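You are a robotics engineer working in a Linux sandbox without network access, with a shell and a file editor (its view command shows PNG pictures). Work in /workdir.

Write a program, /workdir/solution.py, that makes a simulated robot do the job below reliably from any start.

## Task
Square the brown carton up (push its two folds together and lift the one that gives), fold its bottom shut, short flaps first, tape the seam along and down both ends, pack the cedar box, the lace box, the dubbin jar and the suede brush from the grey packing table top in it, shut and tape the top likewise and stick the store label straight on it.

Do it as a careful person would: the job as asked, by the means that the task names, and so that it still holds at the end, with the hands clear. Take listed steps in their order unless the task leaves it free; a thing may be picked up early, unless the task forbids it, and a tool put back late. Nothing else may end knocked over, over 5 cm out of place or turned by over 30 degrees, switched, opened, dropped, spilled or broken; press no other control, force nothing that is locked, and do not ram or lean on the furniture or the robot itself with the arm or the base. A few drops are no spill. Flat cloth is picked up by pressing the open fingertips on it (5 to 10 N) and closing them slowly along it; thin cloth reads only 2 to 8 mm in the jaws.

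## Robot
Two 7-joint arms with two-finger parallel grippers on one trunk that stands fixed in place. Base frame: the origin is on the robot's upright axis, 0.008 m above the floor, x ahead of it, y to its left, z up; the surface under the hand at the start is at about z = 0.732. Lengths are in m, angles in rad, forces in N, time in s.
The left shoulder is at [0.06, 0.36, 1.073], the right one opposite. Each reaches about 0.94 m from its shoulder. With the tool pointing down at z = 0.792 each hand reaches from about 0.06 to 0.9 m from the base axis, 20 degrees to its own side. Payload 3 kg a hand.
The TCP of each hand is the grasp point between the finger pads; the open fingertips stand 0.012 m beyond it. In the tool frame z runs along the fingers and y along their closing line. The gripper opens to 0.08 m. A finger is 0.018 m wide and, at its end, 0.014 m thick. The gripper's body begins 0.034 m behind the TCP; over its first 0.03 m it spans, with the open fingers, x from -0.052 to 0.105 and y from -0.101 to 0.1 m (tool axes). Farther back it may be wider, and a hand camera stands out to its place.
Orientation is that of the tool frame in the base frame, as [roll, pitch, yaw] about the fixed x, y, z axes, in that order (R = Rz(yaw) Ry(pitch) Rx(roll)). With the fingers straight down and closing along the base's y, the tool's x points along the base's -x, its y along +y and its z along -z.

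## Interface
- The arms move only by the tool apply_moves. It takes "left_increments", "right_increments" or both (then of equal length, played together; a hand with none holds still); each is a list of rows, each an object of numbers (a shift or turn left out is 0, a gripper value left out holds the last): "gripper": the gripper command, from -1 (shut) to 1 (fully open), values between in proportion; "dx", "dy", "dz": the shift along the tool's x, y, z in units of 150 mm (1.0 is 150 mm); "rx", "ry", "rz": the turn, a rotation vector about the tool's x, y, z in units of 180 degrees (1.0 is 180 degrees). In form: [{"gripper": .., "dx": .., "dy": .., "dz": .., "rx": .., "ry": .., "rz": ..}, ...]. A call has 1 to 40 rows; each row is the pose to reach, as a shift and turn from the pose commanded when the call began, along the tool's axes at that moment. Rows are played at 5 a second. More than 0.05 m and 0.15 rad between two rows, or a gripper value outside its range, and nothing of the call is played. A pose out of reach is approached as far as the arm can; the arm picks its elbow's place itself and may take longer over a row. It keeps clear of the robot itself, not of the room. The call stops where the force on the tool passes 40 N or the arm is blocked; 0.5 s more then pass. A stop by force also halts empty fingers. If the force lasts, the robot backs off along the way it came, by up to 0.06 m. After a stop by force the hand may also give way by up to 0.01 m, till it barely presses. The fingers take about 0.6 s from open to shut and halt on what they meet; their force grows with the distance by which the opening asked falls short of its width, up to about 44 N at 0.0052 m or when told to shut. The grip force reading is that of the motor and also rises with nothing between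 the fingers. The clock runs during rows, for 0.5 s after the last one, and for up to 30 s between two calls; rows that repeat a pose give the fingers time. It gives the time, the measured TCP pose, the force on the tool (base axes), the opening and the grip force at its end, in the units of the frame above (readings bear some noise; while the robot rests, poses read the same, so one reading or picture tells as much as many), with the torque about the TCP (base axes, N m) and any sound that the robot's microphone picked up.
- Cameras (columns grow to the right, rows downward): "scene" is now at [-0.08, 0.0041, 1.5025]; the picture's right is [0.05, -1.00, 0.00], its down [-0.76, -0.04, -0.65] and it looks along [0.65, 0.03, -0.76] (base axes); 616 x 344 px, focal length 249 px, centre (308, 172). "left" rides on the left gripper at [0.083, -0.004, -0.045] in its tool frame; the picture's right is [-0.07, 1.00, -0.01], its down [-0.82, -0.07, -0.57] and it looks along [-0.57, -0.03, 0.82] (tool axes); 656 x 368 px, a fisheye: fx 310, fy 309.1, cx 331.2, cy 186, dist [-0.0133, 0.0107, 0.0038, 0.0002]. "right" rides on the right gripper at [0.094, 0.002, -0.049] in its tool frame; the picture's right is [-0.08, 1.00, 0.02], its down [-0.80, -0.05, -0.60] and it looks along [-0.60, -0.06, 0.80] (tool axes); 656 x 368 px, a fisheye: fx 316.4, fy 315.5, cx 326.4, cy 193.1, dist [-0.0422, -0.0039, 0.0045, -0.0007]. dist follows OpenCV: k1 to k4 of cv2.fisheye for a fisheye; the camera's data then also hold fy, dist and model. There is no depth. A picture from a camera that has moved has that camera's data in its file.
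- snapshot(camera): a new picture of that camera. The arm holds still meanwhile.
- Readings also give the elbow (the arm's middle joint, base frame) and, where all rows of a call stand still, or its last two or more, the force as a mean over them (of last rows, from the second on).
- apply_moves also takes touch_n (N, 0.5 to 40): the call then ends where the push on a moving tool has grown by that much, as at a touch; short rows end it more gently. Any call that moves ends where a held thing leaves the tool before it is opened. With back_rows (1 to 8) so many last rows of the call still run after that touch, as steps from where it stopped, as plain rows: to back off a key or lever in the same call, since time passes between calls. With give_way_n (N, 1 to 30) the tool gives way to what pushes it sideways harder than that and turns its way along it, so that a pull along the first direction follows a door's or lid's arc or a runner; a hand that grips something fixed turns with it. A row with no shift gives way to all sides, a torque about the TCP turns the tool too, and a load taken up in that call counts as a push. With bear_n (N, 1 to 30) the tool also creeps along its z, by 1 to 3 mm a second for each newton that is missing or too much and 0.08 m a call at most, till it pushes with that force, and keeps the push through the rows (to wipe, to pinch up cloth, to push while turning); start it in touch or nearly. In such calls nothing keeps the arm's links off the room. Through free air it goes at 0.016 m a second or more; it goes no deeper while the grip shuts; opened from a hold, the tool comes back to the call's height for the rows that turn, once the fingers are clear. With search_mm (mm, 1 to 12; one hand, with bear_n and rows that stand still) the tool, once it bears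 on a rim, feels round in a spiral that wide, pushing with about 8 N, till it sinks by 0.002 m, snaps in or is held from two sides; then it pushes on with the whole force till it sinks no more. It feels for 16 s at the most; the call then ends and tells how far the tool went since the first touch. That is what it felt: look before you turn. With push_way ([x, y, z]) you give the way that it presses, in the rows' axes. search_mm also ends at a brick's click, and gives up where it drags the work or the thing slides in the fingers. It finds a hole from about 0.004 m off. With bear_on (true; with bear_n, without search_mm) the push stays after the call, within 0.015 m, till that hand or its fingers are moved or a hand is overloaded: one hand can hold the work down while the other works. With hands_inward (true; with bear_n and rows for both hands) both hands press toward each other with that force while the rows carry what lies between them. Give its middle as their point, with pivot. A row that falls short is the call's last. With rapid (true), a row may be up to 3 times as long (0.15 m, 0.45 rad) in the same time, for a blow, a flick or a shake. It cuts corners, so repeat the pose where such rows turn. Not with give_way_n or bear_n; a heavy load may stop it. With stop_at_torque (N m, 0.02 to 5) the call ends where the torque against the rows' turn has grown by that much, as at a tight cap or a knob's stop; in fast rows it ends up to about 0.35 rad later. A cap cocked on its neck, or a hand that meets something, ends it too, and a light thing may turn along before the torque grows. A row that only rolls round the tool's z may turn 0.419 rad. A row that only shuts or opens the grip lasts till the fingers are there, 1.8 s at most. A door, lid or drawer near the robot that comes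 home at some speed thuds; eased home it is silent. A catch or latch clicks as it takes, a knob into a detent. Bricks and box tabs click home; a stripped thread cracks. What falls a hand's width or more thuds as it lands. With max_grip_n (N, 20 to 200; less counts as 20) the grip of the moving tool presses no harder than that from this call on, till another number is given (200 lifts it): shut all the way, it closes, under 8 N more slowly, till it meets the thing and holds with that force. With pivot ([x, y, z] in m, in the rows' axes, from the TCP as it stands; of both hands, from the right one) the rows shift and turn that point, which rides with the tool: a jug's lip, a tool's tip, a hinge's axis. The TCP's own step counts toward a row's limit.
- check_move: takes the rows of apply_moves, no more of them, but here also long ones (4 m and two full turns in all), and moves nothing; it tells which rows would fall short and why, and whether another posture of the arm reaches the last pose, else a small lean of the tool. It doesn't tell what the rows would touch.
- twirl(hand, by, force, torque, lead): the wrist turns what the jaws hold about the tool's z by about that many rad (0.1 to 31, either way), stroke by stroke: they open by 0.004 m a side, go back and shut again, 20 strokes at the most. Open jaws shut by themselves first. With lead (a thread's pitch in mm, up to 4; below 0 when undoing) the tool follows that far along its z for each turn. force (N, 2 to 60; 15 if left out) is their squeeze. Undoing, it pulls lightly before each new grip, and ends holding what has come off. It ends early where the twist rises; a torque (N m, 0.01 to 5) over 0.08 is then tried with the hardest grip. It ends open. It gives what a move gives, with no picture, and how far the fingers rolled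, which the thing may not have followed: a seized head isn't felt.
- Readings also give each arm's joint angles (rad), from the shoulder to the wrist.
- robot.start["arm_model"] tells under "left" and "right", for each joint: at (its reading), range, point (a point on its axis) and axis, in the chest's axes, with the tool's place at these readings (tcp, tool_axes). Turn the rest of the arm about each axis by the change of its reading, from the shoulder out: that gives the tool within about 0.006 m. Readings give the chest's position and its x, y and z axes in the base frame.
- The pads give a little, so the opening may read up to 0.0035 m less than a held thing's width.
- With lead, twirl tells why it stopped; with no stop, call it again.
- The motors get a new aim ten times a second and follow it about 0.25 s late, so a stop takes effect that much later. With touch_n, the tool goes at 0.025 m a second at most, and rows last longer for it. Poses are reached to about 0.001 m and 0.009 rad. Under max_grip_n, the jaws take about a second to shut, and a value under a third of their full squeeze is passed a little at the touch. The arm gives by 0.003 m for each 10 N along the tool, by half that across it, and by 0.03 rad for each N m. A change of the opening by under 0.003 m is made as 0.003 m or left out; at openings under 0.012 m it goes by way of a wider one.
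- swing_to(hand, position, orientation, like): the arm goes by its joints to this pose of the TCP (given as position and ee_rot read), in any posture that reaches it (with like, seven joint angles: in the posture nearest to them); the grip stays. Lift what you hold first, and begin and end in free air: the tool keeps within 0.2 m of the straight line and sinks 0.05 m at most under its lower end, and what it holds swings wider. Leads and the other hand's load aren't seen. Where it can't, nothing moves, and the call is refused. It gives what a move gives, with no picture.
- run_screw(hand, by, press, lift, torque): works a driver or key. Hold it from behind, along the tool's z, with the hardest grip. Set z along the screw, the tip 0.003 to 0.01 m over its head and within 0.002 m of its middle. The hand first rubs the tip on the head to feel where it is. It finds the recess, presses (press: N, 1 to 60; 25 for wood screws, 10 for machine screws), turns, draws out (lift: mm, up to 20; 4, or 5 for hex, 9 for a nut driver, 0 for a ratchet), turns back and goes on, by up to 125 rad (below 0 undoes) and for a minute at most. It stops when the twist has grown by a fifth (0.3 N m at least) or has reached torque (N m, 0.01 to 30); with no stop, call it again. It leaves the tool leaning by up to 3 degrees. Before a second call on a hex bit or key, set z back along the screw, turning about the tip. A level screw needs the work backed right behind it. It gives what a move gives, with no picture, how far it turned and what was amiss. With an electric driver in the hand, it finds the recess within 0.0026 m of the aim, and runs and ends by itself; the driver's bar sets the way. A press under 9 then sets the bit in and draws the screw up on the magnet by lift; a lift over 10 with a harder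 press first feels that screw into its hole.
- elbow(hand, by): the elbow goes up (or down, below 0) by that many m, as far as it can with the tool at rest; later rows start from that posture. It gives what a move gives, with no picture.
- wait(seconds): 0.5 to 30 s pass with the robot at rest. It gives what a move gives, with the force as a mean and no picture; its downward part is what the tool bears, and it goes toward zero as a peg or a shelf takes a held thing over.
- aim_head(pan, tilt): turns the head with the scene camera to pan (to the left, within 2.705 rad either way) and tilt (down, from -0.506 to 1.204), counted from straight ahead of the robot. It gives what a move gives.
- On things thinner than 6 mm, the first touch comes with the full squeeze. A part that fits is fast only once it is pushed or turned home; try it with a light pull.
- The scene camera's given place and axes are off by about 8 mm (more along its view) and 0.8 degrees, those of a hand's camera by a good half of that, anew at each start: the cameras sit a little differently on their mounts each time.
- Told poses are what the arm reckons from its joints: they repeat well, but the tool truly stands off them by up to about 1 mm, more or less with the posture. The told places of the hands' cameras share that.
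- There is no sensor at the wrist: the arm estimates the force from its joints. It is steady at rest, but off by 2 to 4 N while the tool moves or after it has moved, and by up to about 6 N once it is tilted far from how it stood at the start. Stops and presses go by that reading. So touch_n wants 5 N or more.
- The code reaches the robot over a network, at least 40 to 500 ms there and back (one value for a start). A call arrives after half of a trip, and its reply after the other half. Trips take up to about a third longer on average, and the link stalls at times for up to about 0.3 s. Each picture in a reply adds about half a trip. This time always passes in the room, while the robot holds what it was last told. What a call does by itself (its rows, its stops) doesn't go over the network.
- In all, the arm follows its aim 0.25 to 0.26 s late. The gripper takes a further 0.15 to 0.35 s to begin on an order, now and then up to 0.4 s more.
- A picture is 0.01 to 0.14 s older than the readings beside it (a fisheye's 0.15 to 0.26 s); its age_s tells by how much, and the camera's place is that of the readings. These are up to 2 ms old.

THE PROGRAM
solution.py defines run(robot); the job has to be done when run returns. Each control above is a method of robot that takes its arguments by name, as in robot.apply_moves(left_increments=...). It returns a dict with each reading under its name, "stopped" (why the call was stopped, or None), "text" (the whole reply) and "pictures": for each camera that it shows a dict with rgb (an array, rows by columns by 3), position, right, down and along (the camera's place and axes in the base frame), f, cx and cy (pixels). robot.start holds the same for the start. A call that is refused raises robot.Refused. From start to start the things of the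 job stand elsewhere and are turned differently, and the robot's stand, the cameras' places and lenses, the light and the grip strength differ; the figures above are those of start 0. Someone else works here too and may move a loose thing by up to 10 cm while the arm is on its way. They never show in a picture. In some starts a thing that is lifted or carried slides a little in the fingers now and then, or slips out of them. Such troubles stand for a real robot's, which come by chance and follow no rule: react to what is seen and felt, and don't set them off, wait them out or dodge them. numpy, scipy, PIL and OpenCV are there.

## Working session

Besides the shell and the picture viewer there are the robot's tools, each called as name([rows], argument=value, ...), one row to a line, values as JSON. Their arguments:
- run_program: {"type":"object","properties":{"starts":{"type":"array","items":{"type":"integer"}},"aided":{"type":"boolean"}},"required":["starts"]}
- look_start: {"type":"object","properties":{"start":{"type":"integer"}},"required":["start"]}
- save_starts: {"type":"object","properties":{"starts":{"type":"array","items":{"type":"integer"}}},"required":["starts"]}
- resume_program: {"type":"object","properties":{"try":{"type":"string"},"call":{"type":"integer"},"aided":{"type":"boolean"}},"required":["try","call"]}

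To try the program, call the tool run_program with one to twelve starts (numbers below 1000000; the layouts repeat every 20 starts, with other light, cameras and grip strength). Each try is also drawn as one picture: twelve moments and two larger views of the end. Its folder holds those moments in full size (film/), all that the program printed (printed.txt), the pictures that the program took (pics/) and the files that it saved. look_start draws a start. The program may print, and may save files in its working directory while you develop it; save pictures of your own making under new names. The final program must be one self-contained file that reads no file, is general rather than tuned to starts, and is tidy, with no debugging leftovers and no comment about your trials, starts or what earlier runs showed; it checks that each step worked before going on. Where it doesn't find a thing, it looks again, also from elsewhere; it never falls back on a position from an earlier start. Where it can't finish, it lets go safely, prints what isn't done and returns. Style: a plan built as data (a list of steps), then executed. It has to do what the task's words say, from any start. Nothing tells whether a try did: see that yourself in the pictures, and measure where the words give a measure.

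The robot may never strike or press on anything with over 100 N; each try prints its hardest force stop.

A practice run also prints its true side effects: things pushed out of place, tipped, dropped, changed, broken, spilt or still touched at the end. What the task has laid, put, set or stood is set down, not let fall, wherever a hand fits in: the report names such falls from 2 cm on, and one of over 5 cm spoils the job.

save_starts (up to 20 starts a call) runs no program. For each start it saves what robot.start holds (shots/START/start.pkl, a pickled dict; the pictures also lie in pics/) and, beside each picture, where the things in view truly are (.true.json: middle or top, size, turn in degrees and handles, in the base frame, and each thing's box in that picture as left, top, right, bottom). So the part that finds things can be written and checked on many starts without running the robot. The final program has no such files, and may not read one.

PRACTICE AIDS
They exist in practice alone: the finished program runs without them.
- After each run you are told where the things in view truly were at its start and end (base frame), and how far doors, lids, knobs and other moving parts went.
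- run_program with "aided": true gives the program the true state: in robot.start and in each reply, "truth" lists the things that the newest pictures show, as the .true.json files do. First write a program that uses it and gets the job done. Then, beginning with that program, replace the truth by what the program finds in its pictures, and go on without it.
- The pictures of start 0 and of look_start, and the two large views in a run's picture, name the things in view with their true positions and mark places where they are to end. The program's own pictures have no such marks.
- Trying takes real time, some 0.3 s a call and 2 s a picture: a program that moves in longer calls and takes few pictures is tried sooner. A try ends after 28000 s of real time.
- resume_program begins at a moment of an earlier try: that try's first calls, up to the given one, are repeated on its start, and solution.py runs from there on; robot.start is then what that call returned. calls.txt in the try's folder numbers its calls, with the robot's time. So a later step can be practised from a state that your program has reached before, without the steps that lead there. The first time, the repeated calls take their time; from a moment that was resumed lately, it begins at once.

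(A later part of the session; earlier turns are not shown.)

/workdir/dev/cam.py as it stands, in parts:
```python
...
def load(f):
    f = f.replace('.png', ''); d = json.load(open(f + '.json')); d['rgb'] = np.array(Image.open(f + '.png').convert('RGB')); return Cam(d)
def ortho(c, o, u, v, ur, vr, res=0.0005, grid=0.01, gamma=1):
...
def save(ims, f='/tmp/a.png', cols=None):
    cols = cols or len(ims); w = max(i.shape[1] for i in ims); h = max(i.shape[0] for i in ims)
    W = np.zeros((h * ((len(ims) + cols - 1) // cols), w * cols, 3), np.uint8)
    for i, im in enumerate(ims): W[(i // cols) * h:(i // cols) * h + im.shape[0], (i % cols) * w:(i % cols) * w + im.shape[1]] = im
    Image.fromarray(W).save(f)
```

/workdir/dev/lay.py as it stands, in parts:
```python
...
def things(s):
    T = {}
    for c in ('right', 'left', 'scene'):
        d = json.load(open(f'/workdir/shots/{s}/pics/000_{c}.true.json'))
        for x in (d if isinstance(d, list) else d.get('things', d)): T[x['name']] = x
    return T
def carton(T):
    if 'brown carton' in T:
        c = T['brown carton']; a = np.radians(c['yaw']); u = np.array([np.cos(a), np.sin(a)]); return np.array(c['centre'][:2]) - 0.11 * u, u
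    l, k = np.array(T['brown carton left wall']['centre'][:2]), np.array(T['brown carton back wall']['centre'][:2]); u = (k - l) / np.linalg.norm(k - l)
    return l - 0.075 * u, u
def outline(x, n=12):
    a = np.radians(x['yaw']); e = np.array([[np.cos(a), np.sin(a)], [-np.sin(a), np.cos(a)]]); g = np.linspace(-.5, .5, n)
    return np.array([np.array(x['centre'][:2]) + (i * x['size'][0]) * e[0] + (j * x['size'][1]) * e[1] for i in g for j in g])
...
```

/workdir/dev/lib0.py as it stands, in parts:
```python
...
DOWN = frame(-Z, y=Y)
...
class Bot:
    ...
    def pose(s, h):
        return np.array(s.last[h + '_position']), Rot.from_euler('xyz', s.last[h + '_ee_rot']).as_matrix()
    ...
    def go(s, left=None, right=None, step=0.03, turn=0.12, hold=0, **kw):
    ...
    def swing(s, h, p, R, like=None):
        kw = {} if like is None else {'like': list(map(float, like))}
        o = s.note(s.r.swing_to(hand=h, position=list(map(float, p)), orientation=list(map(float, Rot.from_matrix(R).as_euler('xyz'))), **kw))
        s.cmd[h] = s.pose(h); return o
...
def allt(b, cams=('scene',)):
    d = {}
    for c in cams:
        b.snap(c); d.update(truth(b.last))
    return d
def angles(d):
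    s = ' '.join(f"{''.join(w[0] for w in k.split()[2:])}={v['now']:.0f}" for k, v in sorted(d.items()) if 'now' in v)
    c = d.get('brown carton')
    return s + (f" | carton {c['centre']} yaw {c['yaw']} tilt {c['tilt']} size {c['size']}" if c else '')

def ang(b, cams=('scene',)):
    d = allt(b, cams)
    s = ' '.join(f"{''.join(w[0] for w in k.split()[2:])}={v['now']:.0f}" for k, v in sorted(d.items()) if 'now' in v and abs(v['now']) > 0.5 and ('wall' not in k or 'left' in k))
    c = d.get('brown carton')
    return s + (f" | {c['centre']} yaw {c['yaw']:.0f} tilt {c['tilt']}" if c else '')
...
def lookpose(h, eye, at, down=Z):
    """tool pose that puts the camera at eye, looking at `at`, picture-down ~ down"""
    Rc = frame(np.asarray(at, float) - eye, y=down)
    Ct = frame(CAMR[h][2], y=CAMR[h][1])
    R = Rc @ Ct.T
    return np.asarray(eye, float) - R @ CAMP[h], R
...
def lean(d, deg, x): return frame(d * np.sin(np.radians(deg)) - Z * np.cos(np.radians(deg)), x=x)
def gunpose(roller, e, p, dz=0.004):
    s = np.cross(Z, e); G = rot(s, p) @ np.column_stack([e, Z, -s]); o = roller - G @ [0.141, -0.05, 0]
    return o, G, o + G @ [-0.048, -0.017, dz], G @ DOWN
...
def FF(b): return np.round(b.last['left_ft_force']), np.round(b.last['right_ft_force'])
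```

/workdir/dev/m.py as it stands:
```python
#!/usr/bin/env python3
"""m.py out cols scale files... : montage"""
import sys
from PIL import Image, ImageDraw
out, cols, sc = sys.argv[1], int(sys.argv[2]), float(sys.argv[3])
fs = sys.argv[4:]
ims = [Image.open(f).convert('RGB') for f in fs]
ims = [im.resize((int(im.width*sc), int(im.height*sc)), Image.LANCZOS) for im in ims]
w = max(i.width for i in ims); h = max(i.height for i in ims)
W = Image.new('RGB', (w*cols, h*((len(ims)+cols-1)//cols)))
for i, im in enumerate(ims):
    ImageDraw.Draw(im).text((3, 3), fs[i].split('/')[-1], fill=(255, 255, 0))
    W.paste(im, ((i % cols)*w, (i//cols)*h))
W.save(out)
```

View /tmp/a.png

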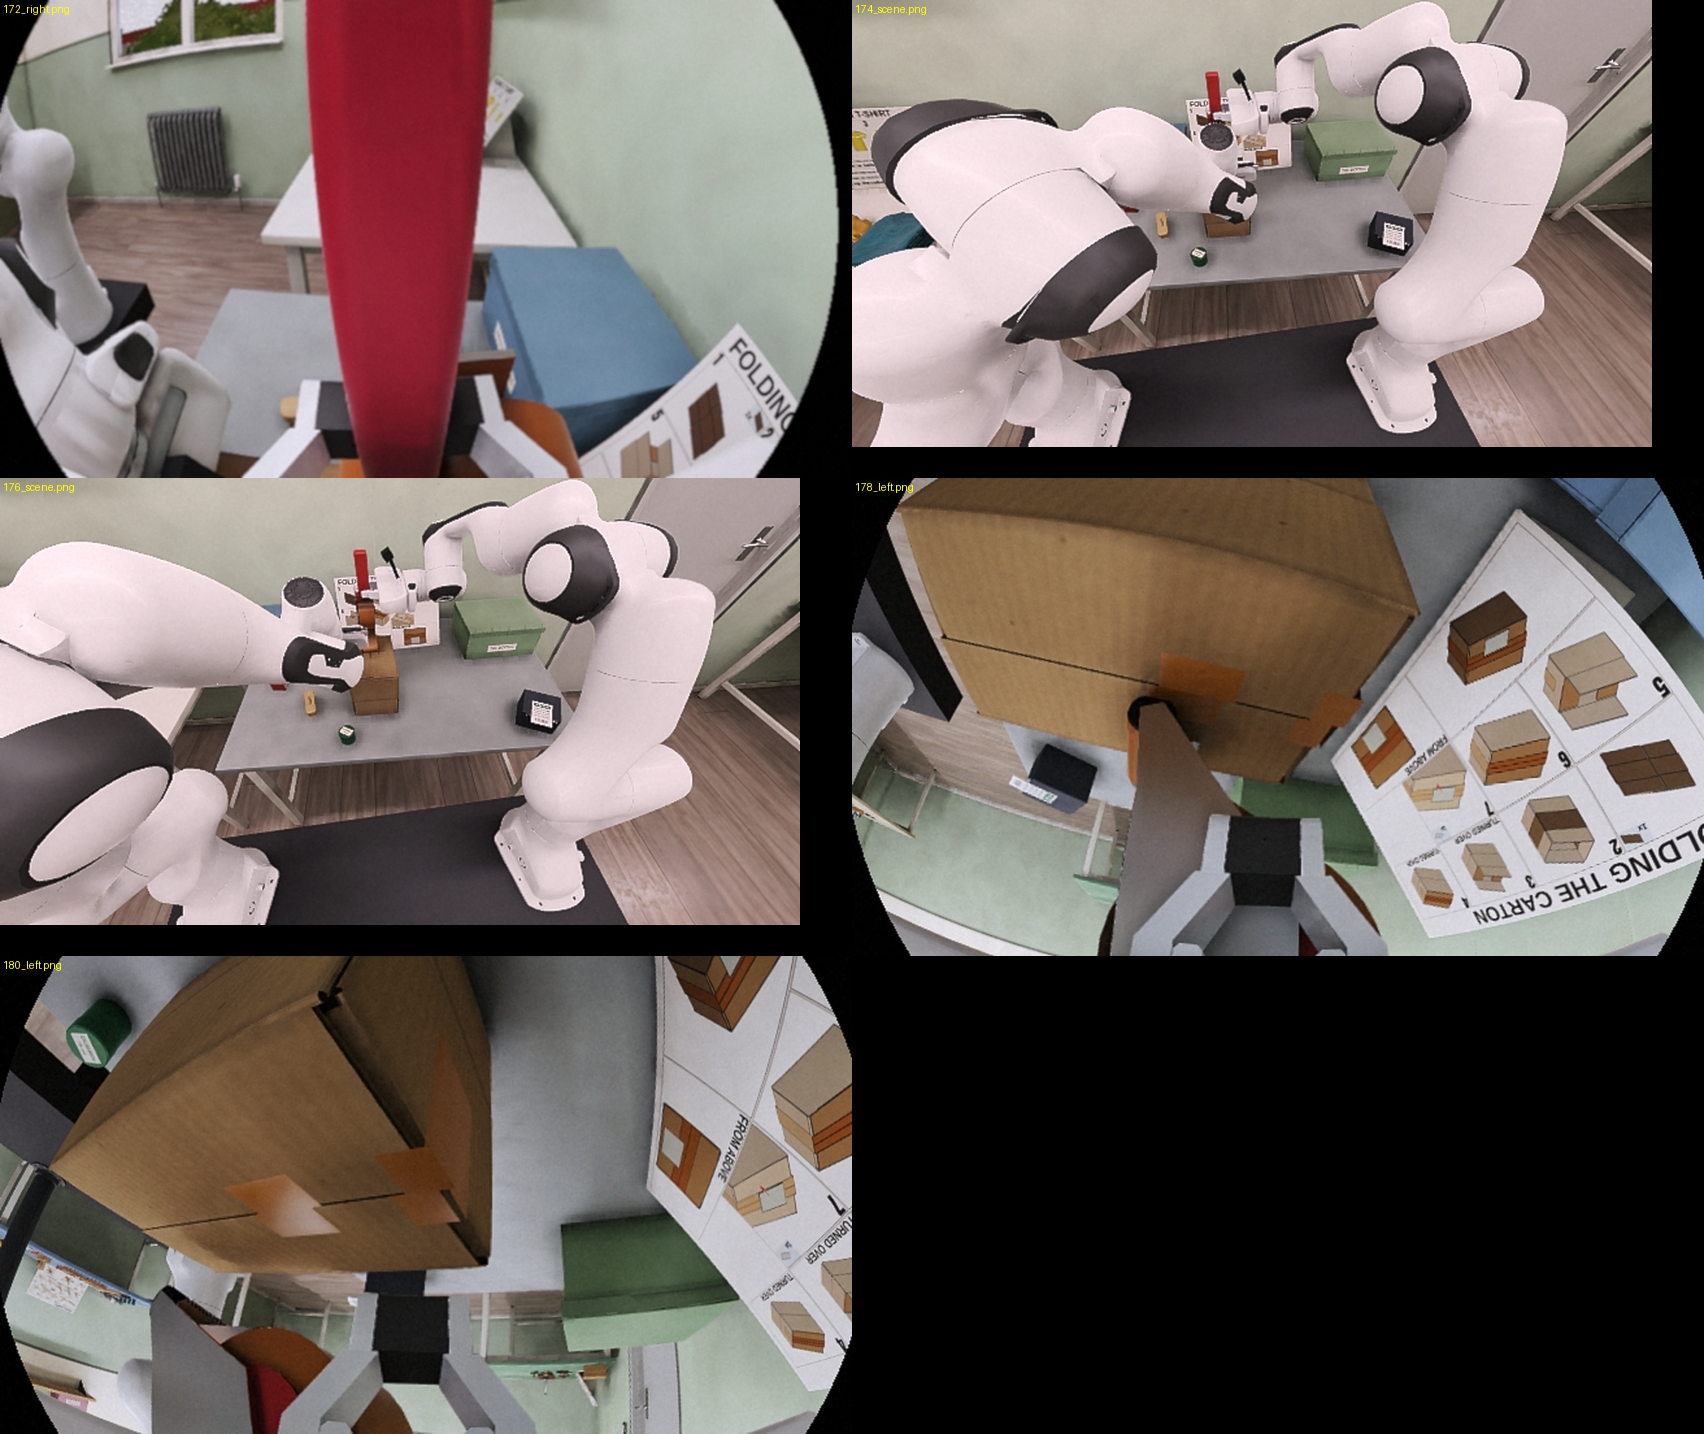

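```bash
cd /workdir
cat > dev/e16.py <<'E'
def run(robot):
    b = Bot(robot); b.cmd['left'] = (b.cmd['left'][0] - 0.002 * Z, b.cmd['left'][1])
    e = X; s = Y; top = np.array([0.6225, -0.0055, 0.916]); r = 0.0125; W = 0.1135
    def G(x, z, p=88): return (*gunpose(top + x * e + z * Z, e, p)[2:], 0)
    def roller():
        p, R = b.pose('right'); return p + R @ DOWN.T @ np.array([0.189, -0.033, -0.004]) - top
    way = lambda v: list(map(float, b.cmd['right'][1].T @ v))
    b.go(right=[G(W + r + 0.02, -0.055)], step=0.015); b.go(right=[G(W + r + 0.003, -0.055)], step=0.006)
    b.go(right=[G(W + r - 0.007, -0.055)], step=0.003, hold=2); print('press', *FF(b), roller())
    b.go(right=[G(W + r - 0.007, -0.004)], step=0.008, hold=1); print('up', *FF(b), roller())
    b.go(right=[G(W - 0.005 + (r - 0.002) * np.cos(a), -0.002 + r * np.sin(a)) for a in np.radians([22, 45, 67, 90])], step=0.005, hold=1); print('corner', *FF(b), roller())
    b.go(right=[G(W - 0.005, r - 0.002)], hold=3, bear_n=10, push_way=way(-Z)); print('bear', *FF(b), roller(), b.last['text'][:150])
    b.cmd['right'] = b.pose('right'); z = roller()[2]
    b.go(right=[G(0.0, z)], step=0.01, hold=1, bear_n=10, push_way=way(-Z)); print('top', *FF(b), roller(), b.last['text'][:150]); b.cmd['right'] = b.pose('right'); z = roller()[2]
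    p, R = b.cmd['left']; Rs = lean(-s, 40, s); tip = top + 0.03 * e + 0.06 * s; q = tip - Rs @ [0.009, 0, 0.011]
    b.go(left=[(p + 0.03 * Z, R, 0)], step=0.01); b.go(left=[(p + [-0.03, 0.15, 0.06], R, 0), (q + [0, 0.1, 0.07], Rs, 0), (q + [0, 0.0, 0.015], Rs, 0)]); print(*FF(b), ang(b))
    b.go(left=[(q - 0.006 * Z, Rs, 0)], step=0.002, touch_n=10); print('side', *FF(b), b.pose('left')[0] - q, ang(b))
    b.go(right=[G(0, z, 88), G(-0.04, z - 0.001, 65), G(-0.08, z - 0.003, 45), G(-W + 0.004, z - 0.003, 40)], step=0.012, hold=1); print('near', *FF(b), roller())
    b.go(right=[G(-W + 0.005 - r * np.sin(a), -0.004 + r * np.cos(a), 40) for a in np.radians([22, 45, 67, 90])], step=0.005, hold=1); print('corner', *FF(b), roller())
    b.go(right=[G(-W - r + 0.005, -0.055, 35)], step=0.008, hold=1); print('down', *FF(b), roller(), ang(b))
    b.go(right=[G(-W - r - 0.02, -0.05, 35), G(-W - r - 0.03, 0.05, 45)], step=0.015)
    p, R, g = G(-W - r - 0.03, 0.05, 45); b.go(right=[(p - 0.25 * s, R, g)], left=[(q + 0.05 * Z, Rs, 0)]); print(ang(b))
    b.go(left=[(q + 0.15 * Z + 0.05 * s, Rs, 0.08)])
    for eye, at in (([0.62, 0.1, 1.12], [0.62, 0, 0.91]), ([0.42, 0.1, 1.03], [0.55, 0, 0.89])):
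        q, Q = lookpose('left', np.array(eye), at, down=Z)
        b.swing('left', q, Q); d = allt(b, ('left',))
    print(angles(d))
E
cd dev; cat lib0.py e16.py > ../solution.py
```

```text
(no output)
```

resume_program(try="025_start14", call=118, aided=true)

```text
start 14: the program ran to its end; ended at 254 s after 24 calls; force stops 0; side effects: kit gun is still touched; picture: runs/028_start14/film.png
truly, at the start (base frame, m): brown carton middle [0.674, 0.004, 0.739], turned -76.0 degrees; cedar box middle [0.731, 0.35, 0.755], turned 171.0 degrees; brown carton inside top [0.631, -0.007, 0.815], turned -76.0 degrees; lace box middle [0.765, 0.243, 0.75], turned 123.0 degrees; dubbin jar middle [0.424, 0.099, 0.759], turned -125.0 degrees; suede brush middle [0.583, 0.23, 0.753], turned -171.0 degrees; store label middle [0.383, -0.528, 0.812], turned -118.0 degrees; brown carton back bottom flap middle [0.624, -0.163, 0.748], turned to 0.0 degrees (shut 90.0, open 0.0); red tape gun middle [0.55, -0.37, 0.766], turned -44.0 degrees; brown carton back wall middle [0.71, -0.142, 0.748], turned to 178.0 degrees (shut 90.0, open 0.0); brown carton left bottom flap middle [0.583, 0.017, 0.745], turned to 0.0 degrees (shut 90.0, open 0.0); brown carton left wall middle [0.666, 0.038, 0.745], turned to 2.0 degrees (shut 90.0, open 0.0); brown carton front bottom flap middle [0.588, -0.018, 0.739], turned to 0.0 degrees (shut 90.0, open 0.0); brown carton left top flap middle [0.748, 0.058, 0.745], turned to 0.0 degrees (shut 90.0, open 0.0); brown carton back top flap middle [0.797, -0.12, 0.748], turned to 0.0 degrees (shut 90.0, open 0.0); brown carton front top flap middle [0.76, 0.025, 0.739], turned to 0.0 degrees (shut 90.0, open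 0.0)
truly, at the end (base frame, m): brown carton middle [0.628, -0.081, 0.863], turned 1.0 degrees; cedar box middle [0.731, 0.35, 0.755], turned 171.0 degrees; brown carton inside top [0.626, -0.004, 0.908], turned 1.0 degrees; lace box middle [0.765, 0.243, 0.75], turned 123.0 degrees; dubbin jar middle [0.424, 0.099, 0.759], turned -125.0 degrees; suede brush middle [0.583, 0.229, 0.753], turned -171.0 degrees; store label middle [0.383, -0.528, 0.812], turned -118.0 degrees; red tape gun middle [0.401, -0.255, 1.103], turned 0.0 degrees; brown carton left bottom flap middle [0.556, -0.007, 0.91], turned to 90.0 degrees (shut 90.0, open 0.0); brown carton left wall middle [0.517, -0.006, 0.863], turned to 87.6 degrees (shut 90.0, open 0.0); brown carton back bottom flap middle [0.632, 0.034, 0.914], turned to 90.3 degrees (shut 90.0, open 0.0); brown carton front bottom flap middle [0.627, -0.043, 0.914], turned to 90.3 degrees (shut 90.0, open 0.0); brown carton back wall middle [0.631, 0.073, 0.863], turned to 92.4 degrees (shut 90.0, open 0.0); brown carton left top flap middle [0.517, -0.006, 0.778], turned to -0.0 degrees (shut 90.0, open 0.0); brown carton back top flap middle [0.631, 0.072, 0.775], turned to 0.2 degrees (shut 90.0, open 0.0); brown carton front top flap middle [0.628, -0.08, 0.775], turned to 1.4 degrees (shut 90.0, open 0.0)
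truly, parts that move: brown carton back bottom flap turns from 90 (shut) to 0 (open) degrees: 0 at the start, 0 to 90.4 on the way, 90.3 at the end; brown carton back wall turns from 90 (shut) to 0 (open) degrees: 178 at the start, 92.4 to 178 on the way, 92.4 at the end; brown carton left bottom flap turns from 90 (shut) to 0 (open) degrees: 0 at the start, 0 to 90.1 on the way, 90 at the end; brown carton left wall turns from 90 (shut) to 0 (open) degrees: 2 at the start, 2 to 87.6 on the way, 87.6 at the end; brown carton front bottom flap turns from 90 (shut) to 0 (open) degrees: 0 at the start, 0 to 90.3 on the way, 90.3 at the end; brown carton left top flap turns from 90 (shut) to 0 (open) degrees: 0 at the start, 0 to 0 on the way, -0 at the end; brown carton back top flap turns from 90 (shut) to 0 (open) degrees: 0 at the start, 0 to 0.2 on the way, 0.2 at the end; brown carton front top flap turns from 90 (shut) to 0 (open) degrees: 0 at the start, 0 to 4.6 on the way, 1.4 at the end
press [-3. -2. 23.] [ 6. -0. -0.] [ 0.1257 -0.0005 -0.0547]
up [-3. -3. 23.] [ 7. -2. -0.] [ 0.1248 -0.0013 -0.0033]
corner [-3. -3. 22.] [-1. -1. -0.] [0.107  0.0002 0.0111]
bear [-2. -3. 22.] [ 1. -2.  8.] [0.1065 0.0005 0.0106] time_s: 219.3
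left_position: [0.5575, -0.0013, 0.9302]
left_ee_rot: [-3.14, 0.534, -3.136]
left_ft_force: [-2.0, -2.7, 22.0]
left_mean force: [-2.16, 
top [-2. -3. 22.] [ 1. -1.  5.] [ 0.0001 -0.0004  0.0108] time_s: 222.3
left_position: [0.5575, -0.0014, 0.9302]
left_ee_rot: [-3.14, 0.534, -3.136]
left_ft_force: [-2.4, -2.7, 22.2]
left_moment: [0.66, 0.14,
[-0.  1.  2.] [1. 0. 6.] bbf=90 fbf=90 ftf=3 lbf=90 lw=88 | [0.62, -0.081, 0.863] yaw 0 tilt 90
  !! left stopped stopped in row 8 (left hand): the force on the tool changed by as much as was asked; the c err [-0.0001  0.0012  0.0065] 0.008 
side [0. 2. 2.] [ 1. -1.  3.] [-0.0001  0.0012  0.0005] bbf=90 fbf=90 ftf=3 lbf=90 lw=88 | [0.62, -0.08, 0.863] yaw 0 tilt 90
near [0. 1. 1.] [2. 0. 5.] [-0.1073 -0.0002  0.0105]
corner [0. 0. 2.] [ 0. -1. -1.] [-0.1222 -0.     -0.0049]
down [-2.  1.  1.] [-0. -1. -1.] [-0.122   0.0007 -0.055 ] bbf=90 fbf=90 ftf=1 lbf=90 lw=88 | [0.627, -0.081, 0.863] yaw 1 tilt 90
bbf=90 fbf=90 ftf=1 lbf=90 lw=88 | [0.628, -0.081, 0.863] yaw 1 tilt 90
bbf=90 btf=0 bw=92 fbf=90 ftf=1 lbf=90 ltf=-0 lw=88 | carton [0.628, -0.081, 0.863] yaw 1.0 tilt 90 size [0.22, 0.101, 0.004]
```

```bash
cd /workdir; python dev/m.py /tmp/a.png 2 1.2 runs/028_start14/pics/*left.png
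```

```text
(no output)
```

View /tmp/a.png

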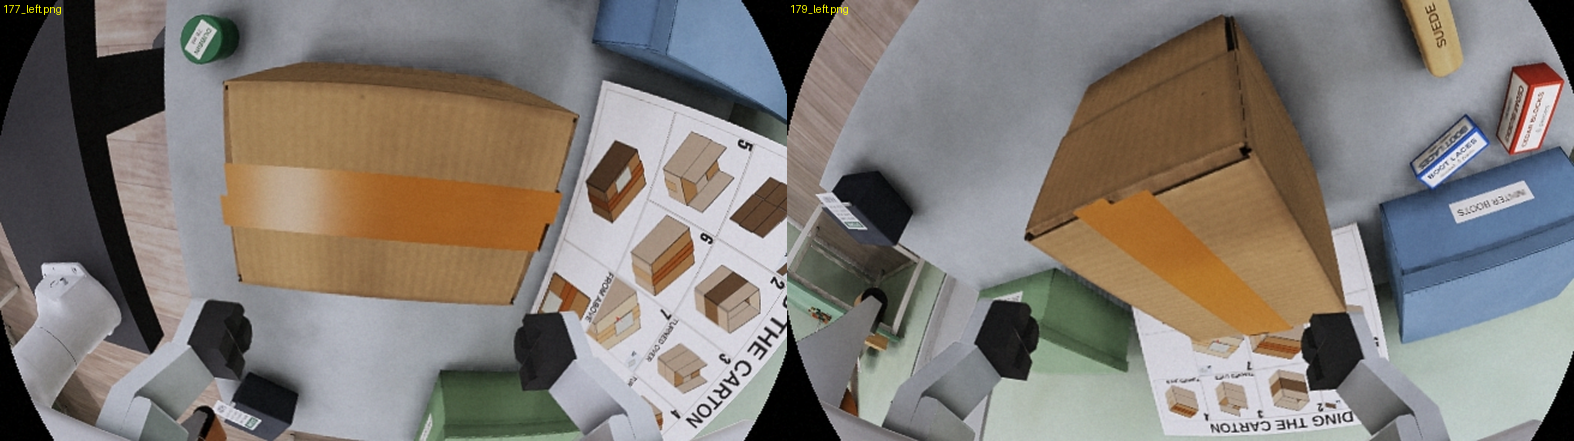

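```bash
cd /workdir
cat dev/sq.py dev/e6.py; cat dev/kin.py; cat dev/col.py
```

```text
def open_tube(b, A, u, zt, top=130):
    A = np.array([A[0], A[1], zt]); B = A + 0.37 * u
    def RLf(tl): return frame(u * np.sin(np.radians(tl)) - Z * np.cos(np.radians(tl)), x=-u)
    def RRf(tl): return frame(-u * np.sin(np.radians(tl)) - Z * np.cos(np.radians(tl)), x=u)
    def poses(th, sq, up=0.0, ta=7, tb=12):
        t = np.radians(th); Ra, Rb = RLf(ta), RRf(tb)
        pa = A + (up + 0.018 * np.sin(np.radians(ta)) - 0.0005) * Z + sq / 2 * u
        pb = A + u * (0.22 + 0.15 * np.cos(t) - sq / 2) + Z * (0.0015 + 0.15 * np.sin(t) + up)
        return (pa + Ra @ [0.009, 0, -0.0115], Ra, 0), (pb + Rb @ [0.009, 0, -0.0115], Rb, 0)
    def run(w, **k):
        b.go(left=[x[0] for x in w], right=[x[1] for x in w], **k)
    run([poses(2, -0.03, 0.1), poses(2, -0.02, 0.03)]); run([poses(2, -0.015, 0.005)], step=0.008)
    run([poses(2, -0.012), poses(2, 0.012)], step=0.002, hold=1)
    run([poses(5, 0.016), poses(10, 0.02)], step=0.004, hold=2); print(b.last['left_ft_force'], ang(b))
    run([poses(20, 0.012), poses(30, 0.008), poses(45, 0.005)], step=0.008, hold=1); print(b.last['left_ft_force'], ang(b))
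    A0 = A + 0.0035 * Z
    def st(th, phi, tl, tr, sq, lift=0.0):
        d = np.sqrt(0.22 ** 2 + 0.15 ** 2 + 2 * 0.22 * 0.15 * np.cos(np.radians(th))) - sq
        a = np.degrees(np.arctan2(0.15 * np.sin(np.radians(th)), 0.22 + 0.15 * np.cos(np.radians(th))))
        e = u * np.cos(np.radians(phi)) + Z * np.sin(np.radians(phi)); t = np.radians(max(a - phi, 0))
        pa = A0 + Z * (0.22 * np.sin(t) + lift) + u * (0.22 - 0.22 * np.cos(t)); pb = pa + d * e
        Ra, Rb = RLf(tl), RRf(tr)
        return (pa + Ra @ [0.009, 0, -0.010], Ra, 0), (pb + Rb @ [0.009, 0, -0.0095], Rb, 0)
    def mv(*aa, **k):
        run([st(*a) for a in aa], step=0.008, **k)
        print(aa[-1], b.last['left_ft_force'], b.last['right_ft_force'], ang(b))
    mv((55, 12, 12, 12, 0.003, 0.004), (70, 5, 20, 12, 0.002, 0.006), (90, 0, 25, 12, 0.001, 0.008))
    mv((105, 0, 30, 12, 0, 0.008), (120, 0, 35, 12, 0, 0.008), (top, 0, 42, 12, 0, 0.008))
    return mv
def set_down(b, mv, u):
    mv((120, 0, 35, 10, 0, 0.008), (105, 0, 30, 10, 0, 0.006), (90, 10, 25, 10, 0, 0.004), (82, 20, 22, 10, 0, 0.003), (78, 30, 20, 10, 0, 0.003))
    mv((62, 25, 15, 10, -0.004, 0.003))
    l, r = b.cmd['left'], b.cmd['right']
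    b.go(left=[(l[0] - 0.02 * u + 0.01 * Z, l[1]), (l[0] - 0.04 * u + 0.2 * Z, l[1])], right=[(r[0] + 0.03 * u, r[1]), (r[0] + 0.04 * u + 0.1 * Z, r[1])])
def run(robot):
    b = Bot(robot); d = allt(b)
    c = d['brown carton']; zt = c['foot_top_z'][0]
    u = rot(Z, c['yaw']) @ X; v = np.cross(Z, u)
    f = d['brown carton back bottom flap']; fc = np.array(f['centre'])
    p = fc - 0.018 * v
    R = frame(v, y=-Z); Rd = frame(-Z, y=-v)
    b.go(right=[(p - 0.08 * v + 0.15 * Z, Rd, 0.04), (p - 0.06 * v + 0.05 * Z, R, 0.04), (p - 0.05 * v, R, 0.04)]); b.show('pre'); print(b.last['right_joint angles'])
    b.go(right=[(p, R, 0.04)], step=0.015); b.go(right=[(p, R, 0.0)], hold=4); b.show('pinch')
    path = []
    for a in range(10, 91, 10):
        s, cs = np.sin(np.radians(a)), np.cos(np.radians(a)); hb = p[2] - zt
        piv = p + 0.233 * v * (1 - 0.6 * a / 90); piv[2] = zt + 0.015 * s
        path.append((piv - v * (0.233 * cs) + v * hb * s * 0.5 + Z * (0.233 * s + hb * cs), rot(-u, a) @ R, 0.0))
    b.go(right=path[:4], step=0.015); print(ang(b))
    b.go(right=path[4:], step=0.015); print(ang(b))
    q = path[-1][0].copy(); q[2] = zt + 0.233
    b.go(right=[(q, Rd, 0.0)], step=0.004, hold=3); b.show('down'); print(ang(b))
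    b.go(right=[(q, Rd, 0.04)], hold=3); b.go(right=[(q + 0.1 * Z, Rd, 0.04)]); b.go(right=[([0.45, -0.3, 1.15], Rd, 0.04)])
    print(angles(allt(b, ('scene', 'left'))))
import numpy as np, pickle
from scipy.spatial.transform import Rotation as Rot
from lib0 import *
S0 = pickle.load(open('/workdir/shots/0/start.pkl', 'rb'))
def rodr(a, t):
    K = np.array([[0, -a[2], a[1]], [a[2], 0, -a[0]], [-a[1], a[0], 0]]); return np.eye(3) + np.sin(t) * K + (1 - np.cos(t)) * K @ K
class Arm:
    def __init__(s, h, start=S0):
        m = start['arm_model'][h]; s.q0 = np.array(m['at']); s.lim = np.array(m['range']); c = np.array(start['chest position'])
        s.pt = np.array(m['point']) + c; s.ax = np.array([unit(a) for a in m['axis']]); s.tcp = np.array(m['tcp']) + c; s.R0 = np.array(m['tool_axes']).T
    def fk(s, q):
        R = np.eye(3); t = np.zeros(3); P = []; A = []
        for i in range(7):
            p = R @ s.pt[i] + t; a = R @ s.ax[i]; P.append(p); A.append(a)
            Ri = rodr(a, q[i] - s.q0[i]); R = Ri @ R; t = Ri @ (t - p) + p
        return R @ s.tcp + t, R @ s.R0, np.array(P), np.array(A)
    def ik(s, p, R, q, it=60, pull=0.05):
        q = np.array(q, float); mid = s.lim.mean(1); half = (s.lim[:, 1] - s.lim[:, 0]) / 2
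        for k in range(it):
            pp, RR, P, A = s.fk(q)
            e = np.r_[p - pp, 0.2 * Rot.from_matrix(R @ RR.T).as_rotvec()]
            J = np.vstack([np.cross(A, pp - P).T, 0.2 * A.T])
            Ji = J.T @ np.linalg.inv(J @ J.T + 1e-4 * np.eye(6))
            x = (q - mid) / half; g = -pull * (x ** 7) * 4 if k < it - 6 else 0 * x
            dq = Ji @ e + (np.eye(7) - Ji @ J) @ g
            q = np.clip(q + dq * min(1, 0.3 / (np.abs(dq).max() + 1e-9)), s.lim[:, 0], s.lim[:, 1])
        pp, RR, P, A = s.fk(q)
        return q, np.linalg.norm(p - pp) + 0.2 * Rot.from_matrix(R @ RR.T).magnitude()
    def follow(s, poses, q=None):
        q = s.q0 if q is None else q; p0, R0 = s.fk(q)[:2]; out = []
        for p, R in poses:
            p = np.array(p, float); rv = Rot.from_matrix(R0.T @ R).as_rotvec(); n = int(max(np.linalg.norm(p - p0) / 0.04, np.linalg.norm(rv) / 0.15)) + 1; worst = 0
            for j in range(1, n + 1):
                q, e = s.ik(p0 + (p - p0) * j / n, R0 @ Rot.from_rotvec(rv * j / n).as_matrix(), q, it=12); worst = max(worst, e)
            p0, R0 = p, R; out.append((q.copy(), worst, s.margin(q)))
        return out
    def margin(s, q): return float(np.minimum(q - s.lim[:, 0], s.lim[:, 1] - q).min())
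    def sols(s, p, R, n=14, seed=0):
        rs = np.random.RandomState(seed); out = []
        for i in range(n):
            q = s.q0.copy(); q[0] = np.arctan2(p[1] - s.pt[0][1], p[0] - s.pt[0][0]) + rs.uniform(-.6, .6); q[2] = rs.uniform(-.8, .8); q[4] = rs.uniform(-2.6, 2.6); q[5] = rs.uniform(0.3, 2.5); q[6] = rs.uniform(-2.5, 2.5)
            q, e = s.ik(np.array(p), R, np.clip(q, s.lim[:, 0], s.lim[:, 1]), it=70)
            if e < 0.002: out.append((s.margin(q), q))
        return sorted(out, key=lambda x: -x[0])
"""offline clearance checks: hands / arms / gun as point clouds"""
import numpy as np
from scipy.spatial import cKDTree
from lib0 import *
def boxpts(lo, hi, d=0.006):
    g = [np.linspace(a, b, max(2, int(np.ceil((b - a) / d)) + 1)) for a, b in zip(lo, hi)]
    P = np.stack(np.meshgrid(*g, indexing='ij'), -1); m = np.ones(P.shape[:3], bool); m[1:-1, 1:-1, 1:-1] = False
    return P[m]
def cyl(c, r, z0, z1, d=0.008):
    a = np.linspace(0, 2 * np.pi, int(2 * np.pi * r / d) + 3); out = [np.c_[c[0] + r * np.cos(a), c[1] + r * np.sin(a), 0 * a + z] for z in np.linspace(z0, z1, int(abs(z1 - z0) / d) + 2)]
    for q in np.arange(d, r, d): out += [np.c_[c[0] + q * np.cos(a), c[1] + q * np.sin(a), 0 * a + z] for z in (z0, z1)]
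    return np.vstack(out)
_H = {}
def hand(h, w):
    k = (h, round(w, 3))
    if k not in _H:
        m = 0.001; cx = 92 if h == 'left' else 103; a = w / 2 / m; B = lambda lo, hi: boxpts(np.array(lo) * m, np.array(hi) * m)
        tip = B([-9, a, -12], [9, a + 14, 11]); base = np.vstack([B([-10, a, -22], [10, a + 20, -12]), B([-10.5, a, -36], [10.5, a + 26, -22])])
        F = np.array([1, -1, 1]); t = np.linspace(0, 1, 8)[:, None]
        _H[k] = dict(tip=np.vstack([tip, tip * F]), finger=np.vstack([base, base * F]),
            palm=np.vstack([B([-21, -102, -60], [21, 102, -35]), B([-30, -102, -105], [30, 102, -60])]), box=B([-52, -15, -90], [-28, 15, -45]),
            cam=np.vstack([B([cx - 14, -17, -84], [cx + 16, 15, -52])] + [B([x - 6, -8, z - 7], [x + 6, 8, z + 7]) for x, z in (np.array([30, -100]) * (1 - t) + t * [cx - 12, -80])]),
            wrist=cyl((0, 0), 0.046, -0.105, -0.26))
    return _H[k]
def gun():
    m = 0.001; B = lambda lo, hi: boxpts(np.array(lo) * m, np.array(hi) * m)
    return dict(roll=cyl((0.035, 0.0075), 0.055, -0.029, 0.029), roller=cyl((0.141, -0.05), 0.0125, -0.029, 0.029, 0.004), handle=B([-153, -28, -15], [-20, -6, 15]), nose=B([60, -50, -29], [135, -22, 29]))
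def place(parts, p, R, pre=''): return {pre + k: P @ R.T + p for k, P in parts.items()}
def sdbox(P, c, R, half):
    q = np.abs((P - c) @ R) - half
def panels(top, e, short=(0, 0), long=(0, 0)):
    """top: centre of the plane of the long flaps' hinges; short = (+e, -e) flap angles, long = (+s, -s)"""
    s = np.cross(Z, e); out = {}; Rc = np.column_stack([e, s, Z])
    for nm, n, D, W, a, dz in (('S+', e, 0.11, 0.142, short[0], -0.0035), ('S-', -e, 0.11, 0.142, short[1], -0.0035), ('L+', s, 0.075, 0.22, long[0], 0), ('L-', -s, 0.075, 0.22, long[1], 0)):
        t = np.cross(Z, n); d = Z * np.cos(np.radians(a)) - n * np.sin(np.radians(a)); o = np.cross(t, d); H = top + D * n + dz * Z
        out[nm] = (H + 0.038 * d + 0.00175 * o, np.column_stack([o, t, d]), np.array([0.00175, W / 2, 0.038]))
        out['w' + nm] = (top + (D + 0.00175) * n - 0.0505 * Z, np.column_stack([n, t, Z]), np.array([0.00175, W / 2 + 0.004, 0.0505 + dz]))
    return out
def clear(parts, boxes, skip=()):
    r = [(float(sdbox(P, *b).min()), k, n) for k, P in parts.items() if k not in skip for n, b in boxes.items()]
    return min(r)
def apart(A, B):
    return min((float(cKDTree(Q).query(P)[0].min()), a, b) for a, P in A.items() for b, Q in B.items())
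def armpts(arm, q):
    p, R, P, A = arm.fk(q); out = []
    def foot(i, j):
        M = np.array([A[i], -A[j]]).T; t = np.linalg.lstsq(M, P[j] - P[i], rcond=None)[0]; return P[i] + t[0] * A[i]
    sh, el, wr, w7 = foot(0, 1), foot(3, 2), foot(4, 5), foot(6, 5)
    for a, b in ((sh - 0.33 * Z, sh), (sh, el), (el, wr), (wr, w7)): out += [a + (b - a) * t for t in np.linspace(0, 1, 12)]
    return np.array(out)     # radius ~0.065
```

```bash
cd /workdir; cat dev/lay.py; cat dev/e10.py dev/e11.py; cat dev/cam.py; ls shots shots/0 shots/0/pics
```

```text
import json, glob, numpy as np
def things(s):
    T = {}
    for c in ('right', 'left', 'scene'):
        d = json.load(open(f'/workdir/shots/{s}/pics/000_{c}.true.json'))
        for x in (d if isinstance(d, list) else d.get('things', d)): T[x['name']] = x
    return T
def carton(T):
    if 'brown carton' in T:
        c = T['brown carton']; a = np.radians(c['yaw']); u = np.array([np.cos(a), np.sin(a)]); return np.array(c['centre'][:2]) - 0.11 * u, u
    l, k = np.array(T['brown carton left wall']['centre'][:2]), np.array(T['brown carton back wall']['centre'][:2]); u = (k - l) / np.linalg.norm(k - l)
    return l - 0.075 * u, u
def outline(x, n=12):
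    a = np.radians(x['yaw']); e = np.array([[np.cos(a), np.sin(a)], [-np.sin(a), np.cos(a)]]); g = np.linspace(-.5, .5, n)
    return np.array([np.array(x['centre'][:2]) + (i * x['size'][0]) * e[0] + (j * x['size'][1]) * e[1] for i in g for j in g])
if __name__ == '__main__':
    for s in range(20):
        T = things(s); A, u = carton(T); v = np.array([-u[1], u[0]]); out = []
        for k in ('red tape gun', 'cedar box', 'lace box', 'dubbin jar', 'suede brush'):
            if k not in T: out.append(k[:4] + '?'); continue
            P = outline(T[k]) - A; a, b = P @ u, P @ v; m = abs(b) < 0.11
            if m.any():
                if a[m].mean() > 0.18: out.append(f'{k[:4]} B+{a[m].min()-0.37:.2f}')
                else: out.append(f'{k[:4]} A-{-a[m].max():.2f}')
        print(s, (A + 0.185 * u).round(2), round(np.degrees(np.arctan2(u[1], u[0]))), out)
def cen(d, k): return np.array(d['brown carton' + (' ' + k if k else '')]['centre'])
def run(robot):
    b = Bot(robot); d = allt(b, ('scene', 'left'))
    L, Rr = cen(d, 'left wall'), cen(d, 'right wall'); u = unit(Rr - L); v = np.cross(Z, u)
    def pose(W, n, a, r=0.042, off=0.0175, t=42):
        s, c = np.sin(np.radians(a)), np.cos(np.radians(a)); H = W + 0.002 * n + 0.047 * Z - 0.008 * v
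        R = frame(n * np.sin(np.radians(t)) - Z * np.cos(np.radians(t)), x=-v)
        return (H + r * (s * n + c * Z) + off * (-c * n + s * Z), R, 0)
    def mv(aa, **k):
        b.go(left=[pose(L, u, a, **k) for a in aa], right=[pose(Rr, -u, a, **k) for a in aa], step=0.012, hold=2)
    mv([0], off=0.03)
    for a in (90, 90, 110, 120, 130, 140):
        mv(list(range(20, a, 15)) + [a]); print(a, b.last['left_ft_force'], b.last['right_ft_force'], ang(b))
        if max(np.linalg.norm(b.last[h + '_ft_force']) for h in ('left', 'right')) > 22: break
        mv(range(a, 29, -15)); print('   rel', ang(b))
    mv(range(a, -1, -15)); mv([0], off=0.04); print('   rel', ang(b))
    b.go(left=[pose(L, u, 0, r=0.15, off=0.08)], right=[pose(Rr, -u, 0, r=0.15, off=0.08)])
def shut_paths(top, e):
    s = np.cross(Z, e); Rh = lean(e, 0, s); R1 = lean(s, 60, -e); R2 = lean(e, 40, e)
    hold = [(top + 0.036 * s + z * Z, Rh, 0.08) for z in (0.13, 0.05, 0.008)]
    H1 = top - 0.075 * s + 0.07 * e; H2 = top + 0.075 * s - 0.06 * e
    f1 = [(arc(H1, s, 0, 0.06, 0.04), R1, 0)] + [(arc(H1, s, a, np.interp(a, [0, 30, 90], [0.06, 0.06, 0.04])), R1, 0) for a in range(0, 91, 15)]
    f2 = [(arc(H2, -s, 0, 0.066, 0.04), R2, 0)] + [(arc(H2, -s, a, np.interp(a, [0, 45, 90], [0.066, 0.066, 0.075])), R2, 0) for a in range(0, 91, 15)]
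    return hold, f1, f2
def run(robot):
    b = Bot(robot); d = allt(b, ('scene', 'left'))
    L, Rr = cen(d, 'left wall'), cen(d, 'right wall'); u = unit(Rr - L); v = np.cross(Z, u); c = (L + Rr) / 2
    p = cen(d, 'back bottom flap') + 0.018 * Z; R = lean(u, 0, -u)
    b.go(left=[([0.45, 0.35, 1.1], DOWN, 0.08)], right=[(p + 0.1 * Z - 0.1 * v + 0.1 * u, R, 0.04)])
    b.go(right=[(p + 0.08 * Z, R, 0.04)]); b.go(right=[(p, R, 0.04)], step=0.015); b.go(right=[(p, R, 0)], hold=4)
    Q = rot(Z, -np.degrees(np.arctan2(u[1], u[0]))); c2 = np.array([0.62, 0, c[2]]); p2 = c2 + Q @ (p - c)
    b.go(right=[(p + 0.02 * Z, R, 0), (p2 + 0.02 * Z, Q @ R, 0)], step=0.02); b.go(right=[(p2, Q @ R, 0)], step=0.004, hold=1)
    b.go(right=[(p2, Q @ R, 0.03)], hold=3); b.go(right=[(p2 + 0.1 * Z, Q @ R, 0.03), ([0.6, -0.25, 1.08], DOWN, 0)])
    d = allt(b, ('scene', 'left')); print(angles(d))
    L, Rr = cen(d, 'left wall'), cen(d, 'right wall'); e = unit(Rr - L); s = np.cross(Z, e); top = (L + Rr) / 2 + 0.0505 * Z; print(top, e)
    hold, f1, f2 = shut_paths(top, e)
    b.go(left=hold[:2], right=[(f1[0][0] - 0.05 * s, *f1[0][1:]), f1[0]]); b.go(left=hold[2:], step=0.01, hold=2); print('hold', *FF(b), ang(b))
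    for w in f1[1:]:
        b.go(right=[w], step=0.01, hold=1); print(*FF(b), ang(b))
    b.go(right=[(f1[-1][0] - 0.003 * Z, *f1[-1][1:])], hold=1)
    b.go(left=[hold[0], (f2[0][0] + 0.08 * Z, *f2[0][1:]), f2[0]]); print('free', *FF(b), ang(b))
    for w in f2[1::2]:
        b.go(left=[w], step=0.01, hold=1); print(*FF(b), ang(b))
    b.go(left=[(f2[-1][0] - 0.006 * Z, *f2[-1][1:])], step=0.003, hold=1)
    b.go(right=[(f1[-1][0] + 0.03 * Z - 0.02 * s, *f1[-1][1:]), ([0.6, -0.3, 1.05], DOWN, 0.06)]); print(*FF(b), angles(allt(b, ('scene', 'left'))))
import numpy as np, cv2, json
from PIL import Image
class Cam:
    def __init__(s, d):
        s.rgb = d.get('rgb'); s.p = np.array(d['position'], float)
        s.R = np.array([d['right'], d['down'], d['along']], float)
        s.f = np.array([d['f'], d.get('fy', d['f'])], float); s.c = np.array([d['cx'], d['cy']], float)
        s.k = np.array(d['dist'], float) if 'dist' in d else None
    def px(s, P):
        q = (np.asarray(P, float) - s.p) @ s.R.T
        if s.k is None: return q[..., :2] / q[..., 2:] * s.f + s.c
        r = np.hypot(q[..., 0], q[..., 1]); t = np.arctan2(r, q[..., 2]); t2 = t * t
        d = t * (1 + t2 * (s.k[0] + t2 * (s.k[1] + t2 * (s.k[2] + t2 * s.k[3]))))
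        return q[..., :2] * (d / np.maximum(r, 1e-9))[..., None] * s.f + s.c
    def ray(s, uv):
        m = (np.asarray(uv, float) - s.c) / s.f
        if s.k is None: q = np.concatenate([m, np.ones_like(m[..., :1])], -1)
        else:
            d = np.linalg.norm(m, axis=-1); t = d.copy()
            for _ in range(10):
                t2 = t * t; t = d / (1 + t2 * (s.k[0] + t2 * (s.k[1] + t2 * (s.k[2] + t2 * s.k[3]))))
            q = np.concatenate([m * (np.sin(t) / np.maximum(d, 1e-9))[..., None], np.cos(t)[..., None]], -1)
        q = q @ s.R
        return q / np.linalg.norm(q, axis=-1, keepdims=True)
    def on(s, uv, z):
        r = s.ray(uv); return s.p + r * ((z - s.p[2]) / r[..., 2])[..., None]
def load(f):
    f = f.replace('.png', ''); d = json.load(open(f + '.json')); d['rgb'] = np.array(Image.open(f + '.png').convert('RGB')); return Cam(d)
def ortho(c, o, u, v, ur, vr, res=0.0005, grid=0.01, gamma=1):
    a = np.arange(ur[0], ur[1], res); b = np.arange(vr[1], vr[0], -res)
    P = np.asarray(o) + a[None, :, None] * np.asarray(u) + b[:, None, None] * np.asarray(v)
    m = c.px(P).astype(np.float32)
    im = cv2.remap(c.rgb, m[..., 0], m[..., 1], cv2.INTER_CUBIC)
    if gamma != 1: im = (255 * (im / 255.) ** gamma).astype(np.uint8)
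    if grid:
        g = im.copy()
        for k in range(int(np.ceil(ur[0] / grid)), int(ur[1] / grid) + 1):
            x = int(round((k * grid - ur[0]) / res)); cv2.line(g, (x, 0), (x, len(b)), (0, 255, 255) if k % 5 else (255, 0, 255), 1)
        for k in range(int(np.ceil(vr[0] / grid)), int(vr[1] / grid) + 1):
            y = int(round((vr[1] - k * grid) / res)); cv2.line(g, (0, y), (len(a), y), (0, 255, 255) if k % 5 else (255, 0, 255), 1)
        im = cv2.addWeighted(im, 0.75, g, 0.25, 0)
        for k in range(int(np.ceil(ur[0] / grid)), int(ur[1] / grid) + 1):
            if k % 5 == 0: cv2.putText(im, f'{k*grid*1000:.0f}', (int(round((k * grid - ur[0]) / res)) + 2, 12), 0, 0.45, (255, 255, 0), 1)
        for k in range(int(np.ceil(vr[0] / grid)), int(vr[1] / grid) + 1):
            if k % 5 == 0: cv2.putText(im, f'{k*grid*1000:.0f}', (2, int(round((vr[1] - k * grid) / res)) - 2), 0, 0.45, (255, 255, 0), 1)
    return im
def save(ims, f='/tmp/a.png', cols=None):
    cols = cols or len(ims); w = max(i.shape[1] for i in ims); h = max(i.shape[0] for i in ims)
    W = np.zeros((h * ((len(ims) + cols - 1) // cols), w * cols, 3), np.uint8)
    for i, im in enumerate(ims): W[(i // cols) * h:(i // cols) * h + im.shape[0], (i % cols) * w:(i % cols) * w + im.shape[1]] = im
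    Image.fromarray(W).save(f)
shots:
0
1
10
11
12
13
14
15
16
17
18
19
2
3
4
5
6
7
8
9

shots/0:
pics
start.pkl

shots/0/pics:
000_left.json
000_left.png
000_left.true.json
000_right.json
000_right.png
000_right.true.json
000_scene.json
000_scene.png
000_scene.true.json
```

```bash
cd /workdir/dev; python lay.py; cat > /tmp/v.py <<'E'
import sys; sys.path.insert(0,'/workdir/dev')
from cam import *; from lay import *
ims=[]
for s in range(20):
    c=load(f'/workdir/shots/{s}/pics/000_scene'); T=things(s); z=T['leaflet']['foot_top_z'][0] if 'leaflet' in T else .74
    im=ortho(c,[0,0,z],[0,-1,0],[1,0,0],(-0.75,0.75),(0.2,1.15),res=0.0035,grid=0)
    f=lambda p:(int((-p[1]+.75)/.0035),int((1.15-p[0])/.0035))
    for k,x in T.items():
        if 'brown' in k or 'table' in k: continue
        o=outline(x,2)[[0,1,3,2]]; cv2.polylines(im,[np.array([f(p) for p in o])],True,(255,255,0),1)
    A,u=carton(T); v=np.array([-u[1],u[0]]); cv2.polylines(im,[np.array([f(p) for p in (A-.125*v,A+.125*v,A+.37*u+.125*v,A+.37*u-.125*v)])],True,(0,255,255),1)
    cv2.circle(im,f(A),3,(255,0,255),-1); cv2.putText(im,str(s),(4,20),0,.7,(255,0,0),2); cv2.drawMarker(im,f([.6,0]),(255,255,255),0,8)
    ims.append(im)
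save(ims,cols=4)
E
python /tmp/v.py
```

```text
0 [0.56 0.1 ] -2 []
1 [0.54 0.1 ] -74 ['red  B+0.01', 'lace A-0.06', 'sued A-0.17']
2 [ 0.44 -0.02] -123 ['red  B+0.03', 'ceda A-0.14', 'lace A-0.02', 'sued A-0.19']
3 [0.57 0.26] -173 []
4 [ 0.54 -0.02] -94 ['red  B+0.01', 'ceda A-0.24', 'lace A-0.04', 'dubb A-0.11', 'sued A-0.19']
5 [ 0.53 -0.13] -100 ['red  B+-0.00', 'ceda A-0.13']
6 [0.59 0.12] -57 ['red  B+-0.06', 'lace A-0.03']
7 [0.6 0. ] -108 ['red  B+0.04', 'ceda A-0.03', 'lace A-0.09', 'sued A-0.17']
8 [0.62 0.06] -74 ['red  B+-0.02', 'ceda A-0.19', 'lace A-0.03', 'dubb A-0.12', 'sued A-0.26']
9 [ 0.41 -0.03] -78 ['red  B+0.00', 'sued A-0.18']
10 [ 0.7  -0.08] -80 ['red  B+0.02', 'ceda A-0.22', 'lace A-0.02', 'dubb A-0.04', 'sued A-0.21']
11 [0.44 0.07] -98 ['red  B+-0.01', 'ceda A-0.14', 'lace A-0.06', 'dubb A-0.04']
12 [0.71 0.06] -95 ['red  B+0.03', 'ceda A-0.19', 'lace A-0.05']
13 [0.48 0.05] -69 ['red  B+0.00', 'sued A-0.06']
14 [ 0.69 -0.07] -76 ['red  B+0.12', 'ceda A-0.20', 'sued A-0.11']
15 [ 0.64 -0.02] -52 ['red  B+-0.05', 'sued A-0.05']
16 [0.58 0.03] -81 ['red  B+-0.02', 'ceda A-0.08', 'dubb A-0.31', 'sued A-0.08']
17 [0.52 0.08] -59 ['red  B+0.01', 'dubb A-0.09', 'sued A-0.21']
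18 [0.63 0.29] -67 ['red  B+-0.00', 'ceda A-0.26', 'lace A-0.02', 'dubb A-0.08', 'sued A-0.19']
19 [ 0.47 -0.12] -128 ['red  B+-0.04', 'dubb A-0.27', 'sued A-0.11']
```

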